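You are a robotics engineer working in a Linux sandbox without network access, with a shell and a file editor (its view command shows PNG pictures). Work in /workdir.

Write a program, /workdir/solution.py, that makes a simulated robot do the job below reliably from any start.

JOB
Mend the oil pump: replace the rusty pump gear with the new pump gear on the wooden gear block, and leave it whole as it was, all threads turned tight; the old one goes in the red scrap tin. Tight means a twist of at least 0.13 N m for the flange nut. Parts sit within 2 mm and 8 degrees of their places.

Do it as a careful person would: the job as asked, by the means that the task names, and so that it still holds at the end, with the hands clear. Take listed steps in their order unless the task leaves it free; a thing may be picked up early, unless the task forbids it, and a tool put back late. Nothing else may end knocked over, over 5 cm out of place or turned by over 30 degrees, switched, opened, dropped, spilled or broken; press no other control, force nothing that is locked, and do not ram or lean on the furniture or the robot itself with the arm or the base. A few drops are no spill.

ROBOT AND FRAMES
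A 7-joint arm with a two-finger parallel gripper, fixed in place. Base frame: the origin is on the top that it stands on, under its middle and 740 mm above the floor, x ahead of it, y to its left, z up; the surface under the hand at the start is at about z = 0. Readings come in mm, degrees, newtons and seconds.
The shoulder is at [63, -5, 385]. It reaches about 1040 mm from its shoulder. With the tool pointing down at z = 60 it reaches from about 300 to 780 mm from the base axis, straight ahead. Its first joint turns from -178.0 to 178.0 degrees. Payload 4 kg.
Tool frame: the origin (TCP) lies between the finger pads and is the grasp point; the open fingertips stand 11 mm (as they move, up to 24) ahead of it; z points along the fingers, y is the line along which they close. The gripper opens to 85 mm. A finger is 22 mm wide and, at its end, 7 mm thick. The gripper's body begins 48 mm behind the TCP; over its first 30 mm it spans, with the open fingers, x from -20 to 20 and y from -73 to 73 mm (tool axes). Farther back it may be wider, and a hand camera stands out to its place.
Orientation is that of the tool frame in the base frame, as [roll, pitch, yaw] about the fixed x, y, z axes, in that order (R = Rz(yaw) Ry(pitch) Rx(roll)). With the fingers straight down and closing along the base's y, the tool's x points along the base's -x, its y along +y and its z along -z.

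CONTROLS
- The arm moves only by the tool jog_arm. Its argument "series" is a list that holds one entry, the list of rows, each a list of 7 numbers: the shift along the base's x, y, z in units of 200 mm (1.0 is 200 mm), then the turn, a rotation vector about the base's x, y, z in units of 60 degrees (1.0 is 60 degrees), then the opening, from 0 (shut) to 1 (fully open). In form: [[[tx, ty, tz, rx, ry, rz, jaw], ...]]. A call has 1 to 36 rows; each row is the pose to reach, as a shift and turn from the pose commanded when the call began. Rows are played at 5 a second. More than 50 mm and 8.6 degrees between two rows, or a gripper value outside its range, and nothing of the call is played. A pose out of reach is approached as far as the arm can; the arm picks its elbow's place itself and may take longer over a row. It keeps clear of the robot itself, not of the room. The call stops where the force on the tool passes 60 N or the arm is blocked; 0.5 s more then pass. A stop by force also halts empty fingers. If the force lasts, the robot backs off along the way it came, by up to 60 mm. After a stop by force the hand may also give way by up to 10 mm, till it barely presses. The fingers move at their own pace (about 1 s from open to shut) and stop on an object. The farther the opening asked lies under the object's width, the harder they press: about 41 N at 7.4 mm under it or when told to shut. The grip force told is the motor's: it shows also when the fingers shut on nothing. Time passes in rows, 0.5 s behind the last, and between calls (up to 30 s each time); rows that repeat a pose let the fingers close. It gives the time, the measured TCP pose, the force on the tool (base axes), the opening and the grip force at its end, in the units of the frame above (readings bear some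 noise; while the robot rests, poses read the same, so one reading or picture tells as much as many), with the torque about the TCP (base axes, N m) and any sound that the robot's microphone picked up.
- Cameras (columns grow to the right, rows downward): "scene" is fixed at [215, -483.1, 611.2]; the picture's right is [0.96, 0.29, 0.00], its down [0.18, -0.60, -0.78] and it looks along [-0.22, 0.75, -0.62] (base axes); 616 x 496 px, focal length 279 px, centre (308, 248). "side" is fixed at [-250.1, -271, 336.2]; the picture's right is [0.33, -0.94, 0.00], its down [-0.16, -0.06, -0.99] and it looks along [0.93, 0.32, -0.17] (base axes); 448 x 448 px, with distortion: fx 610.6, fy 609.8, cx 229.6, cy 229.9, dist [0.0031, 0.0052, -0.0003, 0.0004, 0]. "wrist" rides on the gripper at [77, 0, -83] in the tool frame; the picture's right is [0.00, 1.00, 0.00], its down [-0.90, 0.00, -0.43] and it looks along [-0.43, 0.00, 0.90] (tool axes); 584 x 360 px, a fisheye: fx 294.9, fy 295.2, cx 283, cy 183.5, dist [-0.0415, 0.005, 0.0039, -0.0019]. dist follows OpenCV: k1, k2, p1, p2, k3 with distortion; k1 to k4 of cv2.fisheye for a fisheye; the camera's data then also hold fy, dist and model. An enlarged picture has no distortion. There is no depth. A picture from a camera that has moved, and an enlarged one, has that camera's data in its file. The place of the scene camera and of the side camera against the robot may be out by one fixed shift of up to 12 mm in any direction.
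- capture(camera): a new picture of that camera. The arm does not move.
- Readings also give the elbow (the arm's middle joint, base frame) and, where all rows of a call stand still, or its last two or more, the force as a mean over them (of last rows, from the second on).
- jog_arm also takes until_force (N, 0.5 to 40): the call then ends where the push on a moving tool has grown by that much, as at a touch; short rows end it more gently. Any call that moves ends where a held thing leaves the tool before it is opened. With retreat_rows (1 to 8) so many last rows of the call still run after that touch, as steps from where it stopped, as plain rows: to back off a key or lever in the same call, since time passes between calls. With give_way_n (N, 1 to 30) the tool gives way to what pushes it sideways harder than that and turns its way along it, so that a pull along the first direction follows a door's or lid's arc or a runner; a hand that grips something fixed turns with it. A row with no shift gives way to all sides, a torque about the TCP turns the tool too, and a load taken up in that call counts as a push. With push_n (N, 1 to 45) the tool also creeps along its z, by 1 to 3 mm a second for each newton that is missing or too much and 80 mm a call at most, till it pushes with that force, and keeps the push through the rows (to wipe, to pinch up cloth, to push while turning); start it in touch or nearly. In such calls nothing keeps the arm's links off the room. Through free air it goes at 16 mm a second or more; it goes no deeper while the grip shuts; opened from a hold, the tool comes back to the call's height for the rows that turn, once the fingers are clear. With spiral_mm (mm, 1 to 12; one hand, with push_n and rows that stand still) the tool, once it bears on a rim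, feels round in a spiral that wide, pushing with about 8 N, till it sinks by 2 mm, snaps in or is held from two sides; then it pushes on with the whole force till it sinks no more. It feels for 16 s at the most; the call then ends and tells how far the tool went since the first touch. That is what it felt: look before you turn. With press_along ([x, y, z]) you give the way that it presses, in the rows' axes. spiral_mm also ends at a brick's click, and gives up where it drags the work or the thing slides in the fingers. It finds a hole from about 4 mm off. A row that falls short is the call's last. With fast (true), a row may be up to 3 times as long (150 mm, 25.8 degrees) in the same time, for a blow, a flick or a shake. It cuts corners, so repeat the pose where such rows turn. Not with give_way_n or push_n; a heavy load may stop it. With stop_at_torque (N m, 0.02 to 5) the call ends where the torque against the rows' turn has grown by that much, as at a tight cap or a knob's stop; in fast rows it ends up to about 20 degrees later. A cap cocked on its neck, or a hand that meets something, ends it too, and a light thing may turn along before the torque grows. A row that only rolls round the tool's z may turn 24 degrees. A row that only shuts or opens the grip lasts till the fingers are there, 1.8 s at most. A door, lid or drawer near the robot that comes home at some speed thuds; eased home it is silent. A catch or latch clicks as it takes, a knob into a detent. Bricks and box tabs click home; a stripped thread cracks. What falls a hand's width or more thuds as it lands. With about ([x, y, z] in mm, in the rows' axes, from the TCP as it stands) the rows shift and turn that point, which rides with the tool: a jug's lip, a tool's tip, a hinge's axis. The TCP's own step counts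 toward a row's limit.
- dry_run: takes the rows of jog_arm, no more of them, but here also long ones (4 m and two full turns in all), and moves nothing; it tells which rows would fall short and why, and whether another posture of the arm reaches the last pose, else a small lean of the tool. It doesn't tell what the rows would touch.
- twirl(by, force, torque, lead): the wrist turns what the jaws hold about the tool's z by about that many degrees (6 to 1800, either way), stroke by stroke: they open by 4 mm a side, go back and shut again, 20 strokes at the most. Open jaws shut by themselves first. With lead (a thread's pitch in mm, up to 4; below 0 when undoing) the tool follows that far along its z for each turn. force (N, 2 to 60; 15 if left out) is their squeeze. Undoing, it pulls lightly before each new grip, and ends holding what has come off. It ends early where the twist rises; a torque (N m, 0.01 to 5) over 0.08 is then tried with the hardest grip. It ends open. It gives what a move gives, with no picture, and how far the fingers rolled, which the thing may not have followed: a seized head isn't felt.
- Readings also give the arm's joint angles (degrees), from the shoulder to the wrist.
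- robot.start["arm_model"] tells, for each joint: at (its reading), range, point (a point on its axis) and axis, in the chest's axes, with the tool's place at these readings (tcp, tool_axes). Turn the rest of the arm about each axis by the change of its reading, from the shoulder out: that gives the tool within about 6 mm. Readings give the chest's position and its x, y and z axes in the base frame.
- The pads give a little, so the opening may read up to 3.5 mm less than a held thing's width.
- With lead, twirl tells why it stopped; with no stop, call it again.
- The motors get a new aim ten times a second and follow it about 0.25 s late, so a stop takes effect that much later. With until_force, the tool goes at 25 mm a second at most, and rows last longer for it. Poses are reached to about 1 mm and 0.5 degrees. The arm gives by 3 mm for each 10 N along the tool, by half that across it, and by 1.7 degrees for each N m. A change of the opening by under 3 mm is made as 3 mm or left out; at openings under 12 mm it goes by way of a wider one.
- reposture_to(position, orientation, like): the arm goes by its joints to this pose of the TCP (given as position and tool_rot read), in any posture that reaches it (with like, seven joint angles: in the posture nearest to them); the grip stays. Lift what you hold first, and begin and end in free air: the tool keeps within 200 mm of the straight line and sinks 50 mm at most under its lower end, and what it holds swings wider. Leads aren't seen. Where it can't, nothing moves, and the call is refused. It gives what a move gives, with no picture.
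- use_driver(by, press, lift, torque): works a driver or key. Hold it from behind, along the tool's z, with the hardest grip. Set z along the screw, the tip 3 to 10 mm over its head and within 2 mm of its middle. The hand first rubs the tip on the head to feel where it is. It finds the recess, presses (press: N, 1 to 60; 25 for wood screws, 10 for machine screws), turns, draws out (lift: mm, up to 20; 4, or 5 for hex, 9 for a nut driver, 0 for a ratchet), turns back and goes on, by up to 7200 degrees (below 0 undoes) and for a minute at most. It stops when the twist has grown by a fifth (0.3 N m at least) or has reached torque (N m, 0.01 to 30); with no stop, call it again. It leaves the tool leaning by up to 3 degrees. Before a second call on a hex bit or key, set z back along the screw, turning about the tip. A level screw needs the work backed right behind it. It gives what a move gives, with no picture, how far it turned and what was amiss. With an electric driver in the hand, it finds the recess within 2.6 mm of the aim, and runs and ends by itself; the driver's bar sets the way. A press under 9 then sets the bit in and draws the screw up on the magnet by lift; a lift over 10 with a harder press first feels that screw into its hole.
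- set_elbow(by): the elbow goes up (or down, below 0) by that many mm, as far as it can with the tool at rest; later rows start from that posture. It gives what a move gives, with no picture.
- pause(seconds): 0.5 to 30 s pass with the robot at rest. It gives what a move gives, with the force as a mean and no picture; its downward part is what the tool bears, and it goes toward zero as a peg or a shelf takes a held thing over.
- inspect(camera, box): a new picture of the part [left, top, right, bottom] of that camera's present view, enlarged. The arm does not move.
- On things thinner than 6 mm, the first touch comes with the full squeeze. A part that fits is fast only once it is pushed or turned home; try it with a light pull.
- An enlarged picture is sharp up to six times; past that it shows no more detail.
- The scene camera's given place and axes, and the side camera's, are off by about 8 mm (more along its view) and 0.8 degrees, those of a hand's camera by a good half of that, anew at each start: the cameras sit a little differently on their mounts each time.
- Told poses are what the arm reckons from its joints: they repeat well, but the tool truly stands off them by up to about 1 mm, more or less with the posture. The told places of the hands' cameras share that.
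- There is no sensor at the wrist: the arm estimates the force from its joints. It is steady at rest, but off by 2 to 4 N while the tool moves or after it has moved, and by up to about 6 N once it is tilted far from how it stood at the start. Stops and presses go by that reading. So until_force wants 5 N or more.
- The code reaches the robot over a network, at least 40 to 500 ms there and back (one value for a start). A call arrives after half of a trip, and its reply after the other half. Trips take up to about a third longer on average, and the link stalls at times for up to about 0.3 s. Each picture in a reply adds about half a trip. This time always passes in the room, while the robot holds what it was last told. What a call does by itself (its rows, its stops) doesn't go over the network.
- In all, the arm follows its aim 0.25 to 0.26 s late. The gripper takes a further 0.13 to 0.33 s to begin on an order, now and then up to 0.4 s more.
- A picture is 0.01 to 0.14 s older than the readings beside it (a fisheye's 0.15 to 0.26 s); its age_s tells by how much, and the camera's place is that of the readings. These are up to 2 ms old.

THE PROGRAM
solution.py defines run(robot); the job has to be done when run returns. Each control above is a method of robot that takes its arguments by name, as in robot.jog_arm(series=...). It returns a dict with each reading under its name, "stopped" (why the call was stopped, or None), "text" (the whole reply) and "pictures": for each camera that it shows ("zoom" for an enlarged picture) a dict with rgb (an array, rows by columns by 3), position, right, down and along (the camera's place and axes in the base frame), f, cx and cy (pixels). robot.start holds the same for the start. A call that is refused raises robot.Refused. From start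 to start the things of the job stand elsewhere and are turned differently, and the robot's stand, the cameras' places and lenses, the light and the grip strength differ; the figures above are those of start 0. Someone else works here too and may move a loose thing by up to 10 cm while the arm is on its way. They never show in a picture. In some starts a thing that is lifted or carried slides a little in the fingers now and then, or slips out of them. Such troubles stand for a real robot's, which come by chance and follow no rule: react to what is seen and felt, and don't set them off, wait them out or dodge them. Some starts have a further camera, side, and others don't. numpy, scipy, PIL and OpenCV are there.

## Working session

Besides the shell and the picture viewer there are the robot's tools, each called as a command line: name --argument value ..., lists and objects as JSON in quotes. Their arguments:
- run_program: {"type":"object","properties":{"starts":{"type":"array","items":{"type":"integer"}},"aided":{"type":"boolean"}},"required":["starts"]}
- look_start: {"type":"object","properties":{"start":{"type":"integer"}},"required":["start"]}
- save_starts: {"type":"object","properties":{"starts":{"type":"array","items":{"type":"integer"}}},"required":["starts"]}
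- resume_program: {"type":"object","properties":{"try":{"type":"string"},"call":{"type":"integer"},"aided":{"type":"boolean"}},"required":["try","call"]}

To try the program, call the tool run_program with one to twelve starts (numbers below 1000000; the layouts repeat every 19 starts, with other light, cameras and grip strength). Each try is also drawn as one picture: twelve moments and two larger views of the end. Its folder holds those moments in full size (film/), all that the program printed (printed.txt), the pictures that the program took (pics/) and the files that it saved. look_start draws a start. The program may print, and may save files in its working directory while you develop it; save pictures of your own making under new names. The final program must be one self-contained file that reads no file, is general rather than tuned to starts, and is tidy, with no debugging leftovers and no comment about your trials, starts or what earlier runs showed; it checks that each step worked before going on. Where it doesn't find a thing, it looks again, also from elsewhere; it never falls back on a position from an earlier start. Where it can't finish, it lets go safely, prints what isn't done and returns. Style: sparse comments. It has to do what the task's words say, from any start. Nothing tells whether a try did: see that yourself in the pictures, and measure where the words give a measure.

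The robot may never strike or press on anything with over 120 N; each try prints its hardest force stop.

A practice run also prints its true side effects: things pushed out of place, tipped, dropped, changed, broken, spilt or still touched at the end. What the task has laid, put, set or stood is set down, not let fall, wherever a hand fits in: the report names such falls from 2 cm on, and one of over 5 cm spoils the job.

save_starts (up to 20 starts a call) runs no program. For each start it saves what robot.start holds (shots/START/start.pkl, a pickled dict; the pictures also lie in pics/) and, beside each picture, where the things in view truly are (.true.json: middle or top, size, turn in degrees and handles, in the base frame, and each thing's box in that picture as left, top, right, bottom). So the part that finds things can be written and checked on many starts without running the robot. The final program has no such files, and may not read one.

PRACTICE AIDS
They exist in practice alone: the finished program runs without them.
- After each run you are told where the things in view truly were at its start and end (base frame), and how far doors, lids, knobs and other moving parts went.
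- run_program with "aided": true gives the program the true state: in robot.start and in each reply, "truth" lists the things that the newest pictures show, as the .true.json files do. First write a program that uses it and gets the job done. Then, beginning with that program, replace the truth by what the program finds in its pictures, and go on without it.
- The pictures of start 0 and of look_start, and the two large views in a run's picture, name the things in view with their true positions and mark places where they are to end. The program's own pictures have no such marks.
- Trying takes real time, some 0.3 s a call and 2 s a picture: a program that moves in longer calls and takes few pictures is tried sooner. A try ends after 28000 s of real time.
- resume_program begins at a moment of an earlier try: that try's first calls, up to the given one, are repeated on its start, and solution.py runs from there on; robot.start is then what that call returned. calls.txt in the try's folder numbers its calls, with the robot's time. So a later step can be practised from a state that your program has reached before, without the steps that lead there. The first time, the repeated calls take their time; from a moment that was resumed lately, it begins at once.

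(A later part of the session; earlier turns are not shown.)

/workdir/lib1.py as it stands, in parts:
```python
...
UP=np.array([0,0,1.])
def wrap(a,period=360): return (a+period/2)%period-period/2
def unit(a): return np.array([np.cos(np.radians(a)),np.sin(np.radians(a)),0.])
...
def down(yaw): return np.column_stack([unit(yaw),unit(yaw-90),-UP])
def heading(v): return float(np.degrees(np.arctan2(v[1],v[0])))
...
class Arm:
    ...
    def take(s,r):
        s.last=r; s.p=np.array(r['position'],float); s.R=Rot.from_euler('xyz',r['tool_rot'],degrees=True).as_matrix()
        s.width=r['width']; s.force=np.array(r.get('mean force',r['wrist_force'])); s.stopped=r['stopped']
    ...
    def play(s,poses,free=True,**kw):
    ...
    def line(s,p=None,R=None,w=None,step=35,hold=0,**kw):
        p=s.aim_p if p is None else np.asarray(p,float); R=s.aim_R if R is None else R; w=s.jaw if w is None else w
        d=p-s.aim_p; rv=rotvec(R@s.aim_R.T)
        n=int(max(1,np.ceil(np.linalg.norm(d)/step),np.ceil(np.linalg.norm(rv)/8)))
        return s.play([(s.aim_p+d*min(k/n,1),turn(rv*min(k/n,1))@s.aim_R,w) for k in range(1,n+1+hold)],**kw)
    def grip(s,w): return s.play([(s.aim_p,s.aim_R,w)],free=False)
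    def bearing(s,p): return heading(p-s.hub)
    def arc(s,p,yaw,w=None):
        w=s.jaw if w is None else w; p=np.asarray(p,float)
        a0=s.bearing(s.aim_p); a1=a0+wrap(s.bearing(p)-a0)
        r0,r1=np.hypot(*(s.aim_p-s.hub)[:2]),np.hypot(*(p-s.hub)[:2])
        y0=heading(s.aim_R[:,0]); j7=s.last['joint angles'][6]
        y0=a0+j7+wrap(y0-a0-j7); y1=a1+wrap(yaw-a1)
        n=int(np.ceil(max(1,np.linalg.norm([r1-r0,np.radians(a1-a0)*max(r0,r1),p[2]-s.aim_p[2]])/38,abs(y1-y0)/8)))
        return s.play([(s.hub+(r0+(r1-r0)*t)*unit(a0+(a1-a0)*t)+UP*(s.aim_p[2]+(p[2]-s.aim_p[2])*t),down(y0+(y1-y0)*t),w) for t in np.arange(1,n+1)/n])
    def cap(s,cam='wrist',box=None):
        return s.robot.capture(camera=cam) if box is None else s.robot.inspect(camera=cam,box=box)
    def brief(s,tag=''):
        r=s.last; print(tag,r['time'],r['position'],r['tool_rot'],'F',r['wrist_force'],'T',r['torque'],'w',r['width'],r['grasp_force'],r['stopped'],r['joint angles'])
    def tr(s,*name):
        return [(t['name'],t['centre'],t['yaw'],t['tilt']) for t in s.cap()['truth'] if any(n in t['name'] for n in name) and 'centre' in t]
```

```bash
cd /workdir; cat runs/007*/printed.txt | cut -c1-900 | head -12
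```

```text
 4.5 [419.9, 190.6, 250.1] [180.0, 0.1, 30.0] F [0.6, -2.1, 0.6] T [0.43, 0.0, 0.08] w 85.2 0.1 None [20.5, 24.8, -9.9, 107.1, 5.6, 48.6, -3.2]
25 [(180, 'would fall short: row 1 (row 1: joint 4 at its end (1 is at '), (200, 'would fall short: row 1 (row 1: joint 4 at its end (1 is at '), (220, 'would fall short: row 1 (row 1: joint 4 at its end (1 is at '), (240, 'every row is in reach'), (260, 'every row is in reach'), (660, 'every row is in reach'), (680, 'every row is in reach'), (700, 'every row is in reach'), (720, 'every row is in reach'), (740, 'would fall short: row 1 (row 1: joint 4 at its end (1 is at ')]
60 [(180, 'would fall short: row 1 (row 1: joint 4 at its end (1 is at '), (200, 'would fall short: row 1 (row 1: joint 4 at its end (1 is at '), (220, 'would fall short: row 1 (row 1: joint 4 at its end (1 is at '), (240, 'every row is in reach'), (260, 'every row is in reach'), (660, 'every row is in reach'), (680, 'every row is in reach'), (700, 'every row is in reach'), (720, 'every row is in reach'), (740, 'every row is in reach')]
105 [(180, 'would fall short: row 1 (row 1: joint 4 at its end (1 is at '), (200, 'would fall short: row 1 (row 1: joint 4 at its end (1 is at '), (220, 'would fall short: row 1 (row 1: joint 4 at its end (1 is at '), (240, 'every row is in reach'), (260, 'every row is in reach'), (660, 'every row is in reach'), (680, 'every row is in reach'), (700, 'every row is in reach'), (720, 'every row is in reach'), (740, 'every row is in reach')]
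140 [(180, 'would fall short: row 1 (row 1: joint 4 at its end (1 is at '), (200, 'would fall short: row 1 (row 1: joint 4 at its end (1 is at '), (220, 'would fall short: row 1 (row 1: joint 4 at its end (1 is at '), (240, 'every row is in reach'), (260, 'every row is in reach'), (660, 'every row is in reach'), (680, 'every row is in reach'), (700, 'every row is in reach'), (720, 'every row is in reach'), (740, 'would fall short: row 1 (row 1: joint 4 at its end (1 is at ')]
220 [(180, 'would fall short: row 1 (row 1: joint 4 at its end (1 is at '), (200, 'every row is in reach'), (220, 'every row is in reach'), (240, 'every row is in reach'), (260, 'every row is in reach'), (660, 'every row is in reach'), (680, 'every row is in reach'), (700, 'every row is in reach'), (720, 'every row is in reach'), (740, 'would fall short: row 1 (row 1: joint 4 at its end (1 is at ')]
330 [(180, 'every row is in reach'), (200, 'every row is in reach'), (220, 'every row is in reach'), (240, 'every row is in reach'), (260, 'every row is in reach'), (660, 'every row is in reach'), (680, 'every row is in reach'), (700, 'would fall short: row 1 (row 1: joint 4 at its end (1 is at '), (720, 'would fall short: row 1 (row 1: joint 4 at its end (1 is at '), (740, 'would fall short: row 1 (row 1: joint 4 at its end (1 is at ')]
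{'stopped': None, 'text': 'would fall short: row 1 (row 1: joint 4 at its end (1 is at the shoulder); short by 47.0 mm and 0.0 degrees; no clear posture reaches the last pose from here; it does with the tool turned by [29.0, -8.0, 0.0] degrees about the base axes)', 'would fall short': 'row 1 (row 1: joint 4 at its end (1 is at the shoulder); short by 47.0 mm and 0.0 degrees; no clear posture reaches the last pose from here; it does with the tool turned by [29.0, -8.0, 0.0] degrees about the base axes)', 'truth': [{'name': 'pump gear', 'centre': [297.0, 55.0, 28.0], 'size': [42.0, 40.0, 56.0], 'yaw': 136.0, 'tilt': 0, 'foot_top_z': [0.0, 56.0]}, {'name': 'brass wear plate', 'centre': [270.0, 190.0, 55.0], 'size': [140.0, 56.0, 5.0], 'yaw': 0.0, 'tilt': 0, 'foot_top_z': [52.0, 57.0]}, {'name': 'pump cover', 'centre': [270.0, 190.0, 69.0], 'size': [140.0, 56.0, 22.0], 'yaw': 0.0, 'tilt': 0
 26.6 [213.3, 190.2, 139.9] [179.7, -0.1, 0.1] F [0.3, -1.0, -0.2] T [0.32, 0.08, 0.08] w 31.9 0.0 None [51.5, 27.1, 0.4, 143.1, 0.3, 9.9, -51.3]
 28.0 [213.9, 189.8, 104.5] [179.7, 0.0, 0.2] F [-0.8, -0.9, 0.2] T [0.26, -0.13, 0.23] w 31.9 0.0 None [51.0, 35.3, 0.3, 144.3, 0.2, 0.7, -50.8]
grip 0 30.4 [214.0, 189.8, 104.3] [-179.8, -0.1, -0.2] F [0.2, -2.9, -0.8] T [0.22, 0.07, 0.15] w 19.7 21.2 None [50.5, 35.3, -0.1, 144.7, 0.1, -0.2, -50.8]
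[('flange nut', [214.0, 190.0, 82.0], 0.0, 0), ('flange nut', [326.0, 190.0, 82.0], 0.0, 0)]
```

```bash
cd /workdir; cat > aided.py <<'EOF'
def fisheye(pic,X):
    d=np.asarray(X,float)-pic['position']; v=np.array([d@pic['right'],d@pic['down'],d@pic['along']])
    r=np.hypot(v[0],v[1]); t=np.arctan2(r,v[2]); k=pic['dist']
    td=t*(1+k[0]*t**2+k[1]*t**4+k[2]*t**6+k[3]*t**8)
    return np.array([pic['cx']+pic['f']*td*v[0]/max(r,1e-9),pic['cy']+pic['fy']*td*v[1]/max(r,1e-9)])
class Job:
    def __init__(s,robot):
        s.a=Arm(robot); s.robot=robot; s.log=[]; s.known={}; s.note(robot.start)
        w=robot.start['pictures']['wrist']; s.wr={k:v for k,v in w.items() if k!='rgb'}
        s.cp=s.a.R.T@(w['position']-s.a.p); s.cR=s.a.R.T@np.column_stack([w['right'],w['down'],w['along']])
    def note(s,r):
        s.truth=r['truth']
    def get(s,name,near=None):
        c=[t for t in s.truth if t['name']==name]
        if near is not None: c.sort(key=lambda t:np.linalg.norm(np.array(t['centre'])-near))
        return c[0] if c else None
    def shot(s,tag,X=None,size=None):
        a=s.a
        if X is None: r=a.cap(); pic=r['pictures']['wrist']
        else:
            M=a.R@s.cR; pic=dict(s.wr,position=a.p+a.R@s.cp,right=M[:,0],down=M[:,1],along=M[:,2])
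            u=fisheye(pic,X); h=max(49,295*size/np.linalg.norm(X-pic['position']))
            r=a.cap(box=[int(max(0,u[0]-h)),int(max(0,u[1]-h)),int(min(584,u[0]+h)),int(min(360,u[1]+h))]); pic=r['pictures']['zoom']
        s.note(r); pic=dict(pic); pic['rgb']=cv2.imencode('.png',pic['rgb'])[1]
        s.log.append(dict(tag=tag,pic=pic,p=a.p,R=a.R,w=a.width,truth=r['truth'],X=X))
    def face(s,p,yaw,period):
        b=s.a.bearing(p); return b+wrap(yaw-b,period)
    def hop(s,p,yaw,z=135,w=None):
        a=s.a
        if a.aim_p[2]<z-1: a.line(np.r_[a.aim_p[:2],z])
        a.arc(np.r_[p[:2],max(z,p[2])],yaw,w)
        if p[2]<z: a.line(p)
    def inhand(s,tag,name,size,dz):
        a=s.a; s.shot(tag,a.p-dz*UP,size); t=s.get(name,a.p)
        print(tag,'w',a.width,None if t is None else (np.round(a.R.T@(t['centre']-a.p),1),t['tilt'],round(wrap(t['yaw']-heading(a.R[:,0])))))
        return t
    def strokes(s,n,z,y0,sign,count,span=240,**kw):
        a=s.a; k=span//24
        for i in range(count):
            dz=sign*1.5*span/360
            poses=[(n+z*UP,down(y0),0)]+[(n+(z+dz*j/k)*UP,down(y0+sign*span*j/k),0) for j in range(1,k+1)]
            ok=a.play(poses,free=False,fast=True,**kw); a.brief(' turn')
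            z+=dz
            if not ok or i==count-1: return z
            a.play([(a.aim_p,a.aim_R,28)]+[(n+z*UP,down(y0+sign*span*(1-j/k)),28) for j in range(1,k+1)],fast=True)
    def spot(s,half,avoid):
        best=None
        for x in range(-200,260,10):
            for y in range(-260,-80,10):
                p=s.C+x*s.ax+y*s.ay; r=np.hypot(*(p-s.a.hub)[:2])
                if not 290<r<660: continue
                if any(abs((p-q)@s.ax)<half[0]+h[0] and abs((p-q)@s.ay)<half[1]+h[1] for q,h in avoid): continue
                c=np.hypot(x,y)
                if best is None or c<best[0]: best=(c,p)
        avoid.append((best[1],half)); return best[1]
    def setdown(s,p,yaw,z,w):
        a=s.a; s.hop(p+(z+8)*UP,yaw,w=0); a.line(p+(z-3)*UP,until_force=6,free=False); a.brief('down'); a.grip(w); a.line(a.aim_p+40*UP)
    def run(s):
        a=s.a; t=s.get('pump cover')
        if t is None: s.note(a.cap('scene')); t=s.get('pump cover')
        C=s.C=np.r_[t['centre'][:2],0.]; yaw=t['yaw']; ax=s.ax=unit(yaw); ay=s.ay=unit(yaw+90); b=a.bearing(C)
        a.line(np.r_[a.aim_p[:2],max(330,a.aim_p[2])])
        r=np.hypot(*(C-a.hub)[:2]); things={}
        for dy,rr in ((0,min(r,640)),(60,min(r,640)),(-60,min(r,640))):
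            a.arc(a.hub+rr*unit(b)+330*UP,b+dy); s.shot('over')
            for t in s.truth:
                if not(t['name']=='pump gear' and t['centre'][2]>35): things[t['name']]=t
        for dy in (-80,0,80):
            a.arc(C+160*UP,b+dy); s.shot('pump',C+50*UP,105)
        gear=np.array(things['pump gear']['centre'],float)
        avoid=[(gear,(45,45)),(C+170*ax-30*ay,(40,40)),(C,(90,60)),(C-210*ax+35*ay,(85,90))]
        spots={n:s.spot(h,avoid) for n,h in (('pump cover',(78,48)),('brass wear plate',(78,48)),(1,(25,25)),(-1,(25,25)))}
        print(spots)
        for sg in (1,-1):
            n=C+56*sg*ax; y0=s.face(n,yaw+30+120,60)-120
            s.hop(n+130*UP,y0,w=30); s.shot('nut_on',n+86*UP,25); a.line(n+104.3*UP,step=15)
            z=s.strokes(n,104.3,y0,1,11)
            a.line(a.aim_p+14*UP,until_force=8,free=False); a.brief('lift'); s.inhand('nut_hand','flange nut',24,20)
            s.setdown(spots[sg],a.bearing(spots[sg]),28,30); s.shot('nut_table',spots[sg]+6*UP,30)
        py=s.face(C,yaw,180)
        for name,z0,zt in (('pump cover',57,61),('brass wear plate',52,53)):
            s.hop(C+135*UP,py,w=70); s.shot(name+'_on',C+60*UP,90)
            a.line(C+(zt+19.8)*UP,step=20); a.grip(0); a.line(C+(zt+19.8+48)*UP,step=8); s.inhand(name+'_hand',name,75,15)
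            p=spots[name]; s.setdown(p,s.face(p,yaw,180),zt+19.8-z0,68); a.line(p+130*UP); s.shot(name+'_table',p+10*UP,100)
        s.hop(C+135*UP,py,w=26); s.shot('gears',C+52*UP,70)
        t=s.get('rusty pump gear'); sg=np.sign((t['centre']-C)@ax); seat=C+17.5*sg*ax; print('rusty',sg,t)
        a.line(seat+115*UP); a.line(seat+79*UP,step=15); a.grip(0); a.brief('gear grip'); a.line(seat+165*UP,step=10); s.inhand('rusty_hand','rusty pump gear',36,30)
        tin=np.r_[things['scrap']['top'][:2],0.]
        s.hop(tin+165*UP,a.bearing(tin),z=165); s.shot('tin'); s.shot('tin_z',tin+20*UP,90)
        t=s.get('scrap'); print('tin',tin,t)
        if t: tin=np.r_[t['top'][:2],0.]
        a.line(tin+80*UP); a.line(tin+62*UP,until_force=6,free=False); a.brief('tin'); a.grip(28); a.line(tin+140*UP); s.shot('tin_done',tin+20*UP,90)
        g=np.r_[gear[:2],0.]
        s.hop(g+150*UP,a.bearing(g),z=150,w=50); s.shot('gear_wide'); s.shot('gear',gear,50)
        t=s.get('pump gear',gear); print('gear',gear,t); g=np.r_[t['centre'][:2],0.]
        if t['tilt']>5: return
        gy=t['yaw']; hy=s.face(g,gy,36); a.line(g+110*UP,down(hy),w=28); s.shot('gear_near',g+35*UP,35)
        a.line(g+65*UP,step=15); a.grip(0); a.brief('new grip'); a.line(g+165*UP,step=20); t=s.inhand('gear_hand','pump gear',36,30); rel=t['yaw']-heading(a.R[:,0])
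        s.hop(seat+165*UP,py,z=165); s.shot('gear_over',seat+60*UP,60)
        o=s.get('pump gear',C-17.5*sg*ax+42*UP); print('other',o)
        ty=py+wrap(2*yaw+18-o['yaw']-rel-py,36)
        a.line(seat+122*UP,down(ty),step=20); s.inhand('gear_hand2','pump gear',36,30)
        a.line(seat+77*UP,until_force=8,free=False); a.brief('gear in'); a.grip(24); a.line(seat+135*UP); s.shot('gears2',C+52*UP,70); print([t for t in s.truth if t['name']=='pump gear'])
        for name,z0,zt in (('brass wear plate',52,53),('pump cover',57,61)):
            p=spots[name]; s.hop(p+130*UP,s.face(p,yaw,180),w=68); s.shot(name+'_table',p+10*UP,100)
            t=s.get(name); print(p,t); p=np.r_[t['centre'][:2],0.]
            a.line(p+(zt-z0+40)*UP,down(s.face(p,t['yaw'],180))); a.line(p+(zt-z0+19.8)*UP,step=10); a.grip(0); a.brief('grip')
            s.hop(C+(zt-z0+19.8+98)*UP,py); s.inhand(name+'_hand',name,75,15)
            a.line(C+(zt+19.8-2)*UP,until_force=10,free=False); a.brief('on'); a.grip(68); a.line(C+135*UP); s.shot(name+'_on',C+60*UP,90); print(s.get(name))
        for sg in (1,-1):
            p=spots[sg]; s.hop(p+70*UP,a.bearing(p),w=30); s.shot('nut_table',p+6*UP,30)
            t=s.get('flange nut',p); print(p,t); p=np.r_[t['centre'][:2],0.]
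            a.line(p+45*UP,down(s.face(p,t['yaw']+30,60))); a.line(p+28*UP,step=10); a.grip(0); a.brief('nut grip')
            n=C+56*sg*ax; y0=a.bearing(n)+120
            s.hop(n+135*UP,y0); s.inhand('nut_hand','flange nut',24,20)
            a.line(n+124*UP); a.line(n+110*UP,until_force=6,free=False); a.brief('nut on'); print(a.tr('flange'))
            z=s.strokes(n,a.p[2]-0.3,y0,-1,8); print(a.tr('flange'))
            r=s.robot.twirl(by=900,lead=1.5,torque=0.25,force=20); a.take(r); a.aim_p,a.aim_R,a.jaw=a.p,a.R,a.width
            a.brief('twirl'); print(r['text'].split('chest axes')[1][60:]); a.line(n+135*UP); s.shot('nut_on',n+86*UP,25); print([t for t in s.truth if 'flange' in t['name']])
        a.line(C+200*UP); s.shot('end')
def run(robot):
    j=Job(robot)
    try: j.run()
    finally: pickle.dump(j.log,open('log.pkl','wb'))
EOF
cat lib1.py aided.py > solution.py
```

```text
(no output)
```

run_program --starts '[0,1,18]' --aided true

```text
start 0: the program ran to its end; ended at 576 s after 238 calls; force stops 0; side effects: none; picture: runs/008_start0/film.png
truly, at the start (base frame, mm): pump gear middle [325.0, 103.0, 28.0], turned 9.0 degrees; brass wear plate middle [474.0, 134.0, 55.0], turned -135.0 degrees; pump cover middle [474.0, 134.0, 69.0], turned -135.0 degrees; flange nut middle [513.0, 174.0, 82.0], turned -135.0 degrees; flange nut middle [434.0, 95.0, 82.0], turned -135.0 degrees; scrap top [512.0, 3.0, 4.0], turned -141.0 degrees; ribbed wooden rest middle [647.0, 258.0, 8.0], turned -135.0 degrees
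truly, at the end (base frame, mm): pump gear middle [461.0, 122.0, 42.0], turned 63.0 degrees; brass wear plate middle [474.0, 135.0, 55.0], turned -135.0 degrees; pump cover middle [474.0, 135.0, 69.0], turned -135.0 degrees; flange nut middle [513.0, 174.0, 82.0], turned -27.0 degrees; flange nut middle [434.0, 95.0, 82.0], turned -34.0 degrees; rusty pump gear middle [512.0, 3.0, 32.0], turned -161.0 degrees; scrap top [512.0, 3.0, 4.0], turned -141.0 degrees; red scrap tin middle [512.0, 3.0, 18.0], turned -141.0 degrees; wooden gear block middle [332.0, 35.0, 13.0], turned -135.0 degrees; ribbed wooden rest middle [647.0, 258.0, 8.0], turned -135.0 degrees; black lock washer middle [293.0, -96.0, 19.0], turned 8.0 degrees; distance sleeve middle [233.0, -35.0, 15.0], turned -25.0 degrees; oil pump leaflet middle [617.0, -171.0, 133.0], turned -136.0 degrees; needle bearing middle [233.0, -156.0, 22.0], turned -124.0 degrees; yellow-ringed gear middle [173.0, -95.0, 18.0], turned -36.0 degrees; left gear board middle [233.0, -156.0, 9.0], turned -135.0 degrees
7, -0.2, 43.7] F [-1.1, 0.0, 0.4] T [-0.13, 0.06, -0.02] w 16.8 40.9 None [40.9, 53.5, -4.0, 108.2, 9.2, 18.3, -8.3]
nut_hand w 16.8 (array([-0.2, -0.3, 22.6]), 1, -150)
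nut on 477.6 [513.4, 174.0, 113.5] [179.9, 0.0, 140.8] F [-1.1, -1.3, 0.5] T [0.09, -0.04, 0.09] w 16.8 41.0 stopped in row 1: the force on the tool changed by as much as was asked; the commanded pose now lies on the row's line, as far along as the tool got [0.5, 51.4, -33.1, 97.6, 38.8, 42.9, 87.8]
[('flange nut', [513.0, 174.0, 91.0], -9.0, 0), ('flange nut', [434.0, 95.0, 82.0], -34.0, 0)]
 turn 482.0 [513.4, 174.1, 112.3] [-180.0, 0.3, -99.0] F [-2.6, 2.9, -1.1] T [0.08, -0.12, 0.06] w 16.8 40.9 None [51.4, 56.1, 51.7, 99.9, -55.1, 53.0, -74.5]
 turn 490.6 [513.6, 174.0, 110.5] [180.0, 0.1, -99.2] F [-1.5, 0.4, -0.5] T [0.35, -0.07, 0.09] w 16.8 40.5 None [49.3, 54.4, 47.2, 99.8, -51.2, 49.9, -77.6]
 turn 499.2 [513.5, 173.6, 109.6] [-179.8, 0.2, -99.1] F [-1.1, 0.9, -0.5] T [0.08, 0.12, -0.04] w 16.8 41.3 None [50.0, 55.0, 48.6, 100.0, -52.9, 50.6, -76.2]
 turn 508.3 [513.5, 174.3, 109.0] [180.0, 0.2, -99.2] F [-0.9, 1.8, -0.1] T [0.1, 0.05, -0.03] w 16.8 40.9 None [49.1, 54.5, 47.0, 99.8, -51.6, 49.8, -77.4]
 turn 517.3 [513.7, 174.6, 108.5] [-179.9, 0.1, -99.5] F [-1.8, 1.7, 1.5] T [0.29, -0.07, -0.06] w 16.8 40.7 None [48.5, 54.0, 45.5, 99.7, -50.2, 48.8, -78.8]
 turn 526.5 [513.4, 173.9, 106.4] [-179.8, 0.0, -99.3] F [0.7, -0.9, 0.8] T [0.11, 0.05, 0.07] w 16.8 40.7 None [49.2, 54.7, 46.9, 100.0, -51.6, 49.2, -77.5]
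 turn 535.1 [513.5, 174.6, 106.6] [-179.9, 0.3, -99.2] F [-2.4, 1.0, 0.4] T [0.29, -0.1, 0.0] w 16.8 40.5 None [49.1, 54.7, 46.8, 100.0, -52.0, 49.4, -77.1]
 turn 543.9 [513.4, 173.7, 105.0] [-180.0, -0.1, -99.3] F [-0.8, -0.1, -0.2] T [-0.12, -0.06, 0.05] w 16.8 41.1 None [48.3, 54.4, 45.2, 99.7, -50.2, 48.6, -78.7]
[('flange nut', [513.0, 174.0, 83.0], -129.0, 0), ('flange nut', [434.0, 95.0, 82.0], -34.0, 0)]
twirl 573.1 [513.6, 174.3, 103.4] [180.0, -0.3, -115.9] F [-0.5, -0.6, -0.3] T [0.03, 0.1, 0.04] w 26.0 0.0 the twist at the wrist rose to the torque asked for [46.3, 53.2, 41.4, 99.3, -46.7, 46.4, -98.1]
s rolled: 232.0
strokes: 4
stopped: the twist at the wrist rose to the torque asked for
[{'name': 'flange nut', 'centre': [513.0, 174.0, 82.0], 'size': [21.0, 21.0, 12.0], 'yaw': -27.0, 'tilt': 0, 'foot_top_z': [76.0, 88.0]}, {'name': 'flange nut', 'centre': [434.0, 95.0, 82.0], 'size': [21.0, 21.0, 12.0], 'yaw': -34.0, 'tilt': 0, 'foot_top_z': [76.0, 88.0]}]

start 1: the program ran to its end; ended at 617 s after 238 calls; force stops 0; side effects: none; picture: runs/008_start1/film.png
truly, at the start (base frame, mm): pump gear middle [128.0, 494.0, 28.0], turned 63.0 degrees; brass wear plate middle [240.0, 630.0, 55.0], turned -90.0 degrees; pump cover middle [240.0, 630.0, 69.0], turned -90.0 degrees; flange nut middle [240.0, 686.0, 82.0], turned -90.0 degrees; flange nut middle [240.0, 574.0, 82.0], turned -90.0 degrees; scrap top [348.0, 471.0, 4.0], turned -91.0 degrees; black lock washer middle [275.0, 340.0, 19.0], turned 53.0 degrees; needle bearing middle [275.0, 255.0, 22.0], turned -79.0 degrees; distance sleeve middle [190.0, 340.0, 15.0], turned 20.0 degrees; red-ringed gear middle [360.0, 255.0, 22.0], turned -68.0 degrees; left gear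 board middle [275.0, 255.0, 9.0], turned -90.0 degrees; yellow-ringed gear middle [190.0, 255.0, 18.0], turned 9.0 degrees; wooden gear block middle [210.0, 460.0, 13.0], turned -90.0 degrees; red scrap tin middle [348.0, 471.0, 18.0], turned -91.0 degrees; grooved shift sleeve middle [275.0, 170.0, 21.0], turned -35.0 degrees; mainshaft nut middle [360.0, 170.0, 16.0], turned -90.0 degrees
truly, at the end (base frame, mm): pump gear middle [240.0, 612.0, 42.0], turned 74.0 degrees; brass wear plate middle [240.0, 630.0, 55.0], turned -90.0 degrees; pump cover middle [240.0, 631.0, 69.0], turned -90.0 degrees; flange nut middle [240.0, 686.0, 82.0], turned 29.0 degrees; flange nut middle [240.0, 574.0, 82.0], turned -34.0 degrees; rusty pump gear middle [348.0, 471.0, 32.0], turned -103.0 degrees; scrap top [348.0, 471.0, 4.0], turned -91.0 degrees; wooden gear block middle [210.0, 460.0, 13.0], turned -90.0 degrees; red scrap tin middle [348.0, 471.0, 18.0], turned -91.0 degrees; ribbed wooden rest middle [275.0, 840.0, 8.0], turned -90.0 degrees; oil pump leaflet middle [523.0, 584.0, 133.0], turned -90.0 degrees; black lock washer middle [275.0, 340.0, 19.0], turned 53.0 degrees; distance sleeve middle [190.0, 340.0, 15.0], turned 20.0 degrees; needle bearing middle [275.0, 255.0, 22.0], turned -79.0 degrees; yellow-ringed gear middle [190.0, 255.0, 18.0], turned 9.0 degrees; left gear board middle [275.0, 255.0, 9.0], turned -90.0 degrees
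5, 77.9, 112.4]
[('flange nut', [240.0, 686.0, 91.0], 45.0, 0), ('flange nut', [240.0, 574.0, 82.0], -34.0, 0)]
 turn 504.9 [239.9, 685.8, 112.2] [-179.9, 0.4, -44.5] F [-1.0, -4.6, 6.1] T [0.05, -0.02, 0.19] w 16.7 38.4 None [83.3, 75.3, 36.2, 32.2, -36.1, 78.3, -109.0]
MISS [240.  686.  111.9] time: 510.5
position: [240.6, 685.8, 107.9]
tool_rot: [179.9, 0.4, -164.3]
wrist_force: [-0.3, 0.4, 0.6]
torque: [-0.11, -0.1, -0.06]
width: 27.9
grasp_force: 0.1
joint angles: [67.8, 77.5, -36.2, 30.3, 36.5, 77.7, 110.1]
elbow: [220.9, 377.1, 480.0]
joints allow a turn about the tool's z of: [300.0, -70.0]
chest position: [-0.2, -0.1, 384.7]
chest axes: [[1.0, 0.0, 0.0], [0.0, 1.0, 0.0], [0.0, 0.0, 1.0]]
 turn 515.2 [239.7, 685.9, 111.2] [-179.7, -0.1, -45.1] F [0.2, -1.5, -0.2] T [-0.06, 0.01, 0.04] w 16.7 39.2 None [85.1, 76.5, 44.6, 32.1, -43.7, 80.0, -108.1]
 turn 525.2 [240.0, 685.6, 110.2] [-179.7, -0.1, -45.0] F [-0.9, -1.2, -1.8] T [0.13, -0.18, 0.28] w 17.2 39.2 None [83.7, 75.5, 37.1, 32.2, -36.4, 78.2, -109.6]
 turn 535.5 [239.9, 685.8, 109.2] [-179.8, -0.1, -45.1] F [-1.3, -1.3, -1.0] T [0.11, -0.23, 0.08] w 16.7 39.0 None [85.1, 76.6, 44.5, 32.1, -43.6, 79.8, -108.0]
 turn 546.0 [239.8, 686.2, 108.4] [-179.9, 0.0, -44.9] F [-0.7, -1.2, -0.9] T [0.19, -0.01, -0.03] w 16.7 38.9 None [83.6, 75.9, 37.6, 31.6, -37.1, 78.6, -109.5]
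 turn 556.6 [239.8, 686.0, 107.9] [-179.8, -0.1, -45.0] F [-0.7, 0.0, -0.5] T [-0.08, -0.04, 0.08] w 16.7 38.6 None [84.1, 76.1, 39.3, 32.0, -38.6, 78.6, -109.2]
 turn 567.2 [239.6, 686.2, 106.5] [-180.0, -0.2, -45.0] F [-1.7, -2.3, -2.3] T [-0.04, 0.04, 0.08] w 16.7 38.8 None [83.5, 76.1, 37.1, 31.3, -36.5, 78.6, -109.9]
 turn 577.7 [239.6, 686.1, 105.3] [-179.9, 0.1, -45.1] F [0.7, -1.4, -1.3] T [-0.03, 0.16, 0.14] w 16.7 39.2 None [84.1, 76.4, 40.0, 31.9, -39.7, 78.7, -108.9]
[('flange nut', [240.0, 686.0, 83.0], -75.0, 0), ('flange nut', [240.0, 574.0, 82.0], -34.0, 0)]
twirl 614.1 [239.7, 686.1, 104.5] [179.9, 0.1, 58.8] F [-1.7, -0.2, -0.4] T [-0.08, -0.2, 0.13] w 26.0 0.0 the twist at the wrist rose to the torque asked for [78.2, 74.8, 13.1, 30.4, -13.0, 75.7, -12.6]
s rolled: 243.0
strokes: 4
stopped: the twist at the wrist rose to the torque asked for
[{'name': 'flange nut', 'centre': [240.0, 686.0, 82.0], 'size': [21.0, 21.0, 12.0], 'yaw': 29.0, 'tilt': 0, 'foot_top_z': [76.0, 88.0]}, {'name': 'flange nut', 'centre': [240.0, 574.0, 82.0], 'size': [21.0, 21.0, 12.0], 'yaw': -34.0, 'tilt': 0, 'foot_top_z': [76.0, 88.0]}]

start 18: the program ran to its end; ended at 570 s after 238 calls; force stops 0; side effects: none; picture: runs/008_start18/film.png
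truly, at the start (base frame, mm): pump gear middle [297.0, 55.0, 28.0], turned 136.0 degrees; brass wear plate middle [270.0, 190.0, 55.0], turned 0.0 degrees; pump cover middle [270.0, 190.0, 69.0], turned 0.0 degrees; flange nut middle [214.0, 190.0, 82.0], turned 0.0 degrees; flange nut middle [326.0, 190.0, 82.0], turned 0.0 degrees; scrap top [435.0, 290.0, 4.0], turned 0.0 degrees; distance sleeve middle [560.0, 140.0, 15.0], turned 110.0 degrees; black lock washer middle [560.0, 225.0, 19.0], turned 143.0 degrees; wooden gear block middle [440.0, 160.0, 13.0], turned 0.0 degrees; yellow-ringed gear middle [645.0, 140.0, 18.0], turned 99.0 degrees; needle bearing middle [645.0, 225.0, 22.0], turned 11.0 degrees; left gear board middle [645.0, 225.0, 9.0], turned 0.0 degrees; red scrap tin middle [435.0, 290.0, 18.0], turned 0.0 degrees; red-ringed gear middle [645.0, 310.0, 22.0], turned 22.0 degrees; brass synchro ring middle [730.0, 140.0, 20.0], turned 33.0 degrees; grooved shift sleeve middle [730.0, 225.0, 21.0], turned 55.0 degrees
truly, at the end (base frame, mm): pump gear middle [288.0, 190.0, 42.0], turned 90.0 degrees; brass wear plate middle [270.0, 189.0, 55.0], turned 0.0 degrees; pump cover middle [270.0, 190.0, 69.0], turned 0.0 degrees; flange nut middle [214.0, 190.0, 82.0], turned 63.0 degrees; flange nut middle [326.0, 190.0, 82.0], turned 48.0 degrees; rusty pump gear middle [435.0, 290.0, 32.0], turned 56.0 degrees; scrap top [435.0, 290.0, 4.0], turned 0.0 degrees; wooden gear block middle [440.0, 160.0, 13.0], turned 0.0 degrees; red scrap tin middle [435.0, 290.0, 18.0], turned 0.0 degrees; oil pump leaflet middle [238.0, 458.0, 133.0], turned 1.0 degrees; ribbed wooden rest middle [60.0, 225.0, 8.0], turned 0.0 degrees; black lock washer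 middle [560.0, 225.0, 19.0], turned 143.0 degrees; distance sleeve middle [560.0, 140.0, 15.0], turned 110.0 degrees; needle bearing middle [645.0, 225.0, 22.0], turned 11.0 degrees; yellow-ringed gear middle [645.0, 140.0, 18.0], turned 99.0 degrees; left gear board middle [645.0, 225.0, 9.0], turned 0.0 degrees
.3] [179.9, 0.1, -1.0] F [-0.3, -0.7, 0.5] T [0.32, -0.12, 0.05] w 16.8 20.6 None [0.7, 54.0, 3.1, 105.4, -6.9, 20.8, 6.6]
nut_hand w 16.8 (array([-1. ,  0.8, 21.9]), 0, -90)
nut on 481.0 [213.7, 189.9, 113.3] [180.0, -0.1, 170.7] F [-0.7, -1.5, -0.6] T [0.25, -0.09, 0.11] w 16.8 20.9 stopped in row 1: the force on the tool changed by as much as was asked; the commanded pose now lies on the row's line, as far along as the tool got [44.1, 33.7, -8.7, 143.9, 59.2, 5.5, 60.3]
[('flange nut', [214.0, 190.0, 91.0], 81.0, 0), ('flange nut', [326.0, 190.0, 82.0], 48.0, 0)]
 turn 484.8 [214.2, 189.4, 112.4] [-179.9, 0.1, -68.6] F [-1.9, -2.3, -0.4] T [0.17, -0.07, 0.1] w 16.8 20.7 None [55.1, 33.4, 5.9, 144.6, -58.2, 3.8, -60.6]
 turn 491.9 [214.2, 189.5, 110.8] [180.0, 0.2, -69.1] F [-2.5, -3.3, 0.8] T [0.31, -0.16, -0.02] w 19.2 21.1 None [53.8, 33.7, 4.5, 144.6, -57.9, 3.1, -61.4]
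 turn 498.6 [213.9, 189.8, 109.7] [-179.9, 0.0, -69.5] F [-0.2, -0.7, 1.8] T [0.24, -0.22, -0.07] w 19.2 20.4 None [53.9, 33.9, 4.3, 144.6, -58.0, 2.8, -61.9]
 turn 505.3 [213.9, 190.5, 108.9] [180.0, 0.3, -69.7] F [-2.2, 0.2, 0.3] T [0.3, 0.08, -0.05] w 19.2 20.7 None [52.5, 34.1, 2.8, 144.6, -58.2, 2.1, -61.8]
 turn 512.2 [214.0, 190.4, 108.5] [-179.9, 0.2, -69.5] F [-1.6, -0.5, -1.2] T [0.29, 0.08, -0.03] w 19.2 20.8 None [52.5, 34.3, 2.5, 144.6, -58.3, 1.9, -61.6]
 turn 519.1 [213.7, 190.2, 107.4] [-179.8, 0.2, -69.6] F [-2.8, -0.4, -1.4] T [0.55, -0.14, 0.0] w 19.2 20.6 None [51.8, 34.5, 1.5, 144.7, -58.6, 1.1, -61.6]
 turn 526.2 [213.7, 190.1, 106.2] [-179.8, 0.1, -69.4] F [0.3, -1.5, -0.3] T [0.35, -0.03, 0.0] w 19.2 21.3 None [51.1, 34.9, 0.5, 144.7, -58.7, 0.4, -61.4]
 turn 532.9 [214.2, 189.1, 105.2] [-179.6, 0.0, -69.7] F [2.3, -2.7, 2.3] T [0.24, -0.09, -0.09] w 19.7 21.1 None [50.2, 35.2, -0.9, 144.9, -59.1, -0.9, -61.5]
[('flange nut', [214.0, 190.0, 84.0], -16.0, 0), ('flange nut', [326.0, 190.0, 82.0], 48.0, 0)]
twirl 565.4 [213.9, 189.8, 103.7] [180.0, -0.1, -146.3] F [0.5, -0.8, -1.1] T [0.25, 0.08, -0.11] w 30.5 0.0 the twist at the wrist rose to the torque asked for [51.2, 35.4, 0.7, 144.5, -75.5, 0.4, -121.5]
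s rolled: 281.0
strokes: 4
stopped: the twist at the wrist rose to the torque asked for
[{'name': 'flange nut', 'centre': [214.0, 190.0, 82.0], 'size': [21.0, 21.0, 12.0], 'yaw': 63.0, 'tilt': 0, 'foot_top_z': [76.0, 88.0]}, {'name': 'flange nut', 'centre': [326.0, 190.0, 82.0], 'size': [21.0, 21.0, 12.0], 'yaw': 48.0, 'tilt': 0, 'foot_top_z': [76.0, 88.0]}]
```

```bash
cd /workdir; ls runs; ls -l --time-style=full-iso runs/*/printed.txt | tail -4
```

```text
002_start1
003_start0
004_start0
005_start0
006_start0
007_start18
008_start0
008_start1
008_start18
-rw-r--r-- 1 agent agent  8363 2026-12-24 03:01:45.626070986 +0000 runs/007_start18/printed.txt
-rw-r--r-- 1 agent agent 14458 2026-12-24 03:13:36.706039052 +0000 runs/008_start0/printed.txt
-rw-r--r-- 1 agent agent 14600 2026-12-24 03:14:08.574037621 +0000 runs/008_start1/printed.txt
-rw-r--r-- 1 agent agent 14071 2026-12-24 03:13:00.782040666 +0000 runs/008_start18/printed.txt
```

```bash
cd /workdir; grep -v '^ turn' runs/008_start0/printed.txt | sed -e 's/stopped in row.*got/STOP/' -e 's/T \[[^]]*\]//' -e 's/\[[^]]*\]$//' | cut -c1-150 | head -42; grep -h '^ turn' runs/008_start0/printed.txt | sed -e 's/\[[^]]*\]$//' | awk '{print $2,$5,$12,$18}' | head -12 | tr '\n' ';'
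cat > logs.py <<'EOF'
import pickle,cv2,numpy as np
def load(d):
    L=pickle.load(open(d+'/log.pkl','rb'))
    for e in L: e['pic']['rgb']=cv2.imdecode(e['pic']['rgb'],1)
    return L
def sheet(ims,out,n=4,size=440,labels=None):
    T=[]
    for i,im in enumerate(ims):
        if im.dtype!=np.uint8: im=np.clip(im,0,255).astype(np.uint8)
        if im.ndim==2: im=np.dstack([im]*3)
        k=size/max(im.shape[:2]); im=cv2.resize(im,None,fx=k,fy=k,interpolation=cv2.INTER_AREA)
        if labels: cv2.putText(im,str(labels[i]),(3,14),0,.5,(255,0,255),1)
        T.append(im)
    h=max(t.shape[0] for t in T); w=max(t.shape[1] for t in T)
    M=np.zeros((h*((len(T)+n-1)//n),w*min(n,len(T)),3),np.uint8)
    for i,t in enumerate(T): M[i//n*h:i//n*h+t.shape[0],i%n*w:i%n*w+t.shape[1]]=t
    cv2.imwrite(out,M[...,::-1])
EOF
python3 -c "
from logs import *
L=load('runs/008_start18'); print([(i,e['tag']) for i,e in enumerate(L)])
I=[0,3,4,6,7,8,14,17,18,19,21,23,25,26,27,28,29,31,32,36]
sheet([L[i]['pic']['rgb'] for i in I],'v/a.png',5,370,[L[i]['tag'] for i in I])"
```

```text
{'pump cover': array([396.21825407, 211.78174593,   0.        ]), 'brass wear plate': array([509.35533906, 324.91883092,   0.        ]), 1: array([339
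lift 117.2 [434.1, 94.3, 129.2] [179.9, -0.1, 135.2] F [0.0, -0.6, -0.7]  w 16.8 41.2 None 
nut_hand w 16.8 (array([-0.2, -0.3, 22.2]), 0, -150)
down 124.7 [339.9, 268.3, 27.7] [180.0, 0.0, 44.3] F [-0.7, -1.2, 1.0]  w 16.8 40.6 STOP 
lift 229.6 [513.7, 173.2, 129.4] [179.7, -0.1, 135.3] F [-1.2, -0.6, -0.7]  w 16.8 41.1 None 
nut_hand w 16.8 (array([ 0.3, -0.8, 22.4]), 0, -150)
down 237.0 [375.5, 304.3, 28.7] [-180.0, -0.1, 44.0] F [-1.0, -0.8, 0.0]  w 16.8 40.5 STOP 
pump cover_hand w 56.0 (array([ 0.3, -0.3, 11.8]), 0, 180)
down 254.9 [396.5, 211.9, 23.3] [-180.0, 0.1, 45.2] F [-0.8, 0.2, -2.4]  w 56.0 40.7 STOP 
brass wear plate_hand w 56.0 (array([-0.7, -0.1, 18. ]), 0, 180)
down 274.1 [509.2, 324.8, 21.2] [180.0, -0.1, 45.1] F [-0.7, -0.2, -2.1]  w 56.0 40.8 STOP 
rusty 1.0 {'name': 'rusty pump gear', 'centre': [461.0, 122.0, 42.0], 'size': [42.0, 40.0, 56.0], 'yaw': -117.0, 'tilt': 0, 'foot_top_z': [14.0, 70.0]
gear grip 285.1 [461.5, 121.5, 78.6] [-180.0, -0.1, 44.7] F [-0.6, 0.3, 0.4]  w 12.7 40.8 None 
rusty_hand w 12.7 (array([ 0.1,  0.2, 37. ]), 0, -162)
tin [512.   3.   0.] {'name': 'scrap', 'top': [512.0, 3.0, 4.0], 'size': [114.0, 94.0], 'yaw': -141.0}
tin 293.7 [512.3, 2.9, 68.6] [-180.0, 0.0, 0.5] F [-0.5, -0.8, 0.6]  w 12.7 40.6 STOP 
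gear [325. 103.  28.] {'name': 'pump gear', 'centre': [325.0, 103.0, 28.0], 'size': [42.0, 40.0, 56.0], 'yaw': 9.0, 'tilt': 0, 'foot_top_z': [0.0, 56.
new grip 305.6 [325.3, 103.1, 65.0] [179.9, 0.1, 8.9] F [0.3, -0.1, -0.7]  w 12.7 41.3 None 
gear_hand w 12.7 (array([-0.2, -0.1, 37.1]), 0, 0)
other {'name': 'pump gear', 'centre': [486.0, 147.0, 42.0], 'size': [42.0, 40.0, 56.0], 'yaw': -135.0, 'tilt': 0, 'foot_top_z': [14.0, 70.0]}
gear_hand2 w 12.7 (array([ 0.2, -0.4, 37. ]), 0, 0)
gear in 314.4 [461.4, 121.4, 79.4] [-180.0, 0.0, 62.9] F [-0.8, -2.0, 4.1]  w 12.7 40.5 None 
[{'name': 'pump gear', 'centre': [486.0, 147.0, 42.0], 'size': [42.0, 40.0, 56.0], 'yaw': -135.0, 'tilt': 0, 'foot_top_z': [14.0, 70.0]}, {'name': 'pu
[509.35533906 324.91883092   0.        ] {'name': 'brass wear plate', 'centre': [509.0, 325.0, 3.0], 'size': [140.0, 56.0, 5.0], 'yaw': -135.0, 'tilt'
grip 325.8 [509.1, 324.6, 20.9] [-180.0, -0.1, 44.8] F [-2.2, -0.1, 0.0]  w 56.0 39.7 None 
brass wear plate_hand w 56.0 (array([ 0.3, -0.3, 17.8]), 0, -180)
on 333.2 [474.3, 134.1, 73.4] [179.9, -0.8, 44.9] F [-1.4, -0.1, 3.2]  w 56.0 39.9 None 
{'name': 'brass wear plate', 'centre': [474.0, 135.0, 55.0], 'size': [140.0, 56.0, 5.0], 'yaw': -135.0, 'tilt': 0, 'foot_top_z': [52.0, 57.0]}
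[396.21825407 211.78174593   0.        ] {'name': 'pump cover', 'centre': [396.0, 212.0, 11.0], 'size': [140.0, 56.0, 22.0], 'yaw': -135.0, 'tilt': 0,
grip 344.0 [396.2, 212.0, 24.2] [179.9, 0.0, 44.9] F [-1.2, -1.9, 0.6]  w 56.0 40.5 None 
pump cover_hand w 56.0 (array([ 0., -1., 13.]), 0, -180)
MISS [474.  134.   78.8] time: 350.9
position: 
tool_rot: 
wrist_force: 
torque: 
width: 56.0
grasp_force: 40.4
joint angles: 
elbow: 
joints allow a turn about the tool's z of: 
chest position: 
34.5 104.7] -0.2] 16.8;42.5 105.9] 0.1] 16.8;50.5 106.9] 0.2] 16.8;59.2 108.2] -0.3] 16.8;67.2 108.4] 0.4] 16.8;75.8 110.1] 0.6] 16.8;83.7 110.6] 0.5] 16.8;91.7 112.0] 0.3] 16.8;99.9 112.6] 0.5] 17.2;108.0 114.1] -0.7] 16.8;115.9 114.6] -0.2] 16.8;140.0 104.6] -3.1] 16.8;[(0, 'over'), (1, 'over'), (2, 'over'), (3, 'pump'), (4, 'pump'), (5, 'pump'), (6, 'nut_on'), (7, 'nut_hand'), (8, 'nut_table'), (9, 'nut_on'), (10, 'nut_hand'), (11, 'nut_table'), (12, 'pump cover_on'), (13, 'pump cover_hand'), (14, 'pump cover_table'), (15, 'brass wear plate_on'), (16, 'brass wear plate_hand'), (17, 'brass wear plate_table'), (18, 'gears'), (19, 'rusty_hand'), (20, 'tin'), (21, 'tin_z'), (22, 'tin_done'), (23, 'gear_wide'), (24, 'gear'), (25, 'gear_near'), (26, 'gear_hand'), (27, 'gear_over'), (28, 'gear_hand2'), (29, 'gears2'), (30, 'brass wear plate_table'), (31, 'brass wear plate_hand'), (32, 'brass wear plate_on'), (33, 'pump cover_table'), (34, 'pump cover_hand'), (35, 'pump cover_on'), (36, 'nut_table'), (37, 'nut_hand'), (38, 'nut_on'), (39, 'nut_table'), (40, 'nut_hand'), (41, 'nut_on'), (42, 'end')]
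```

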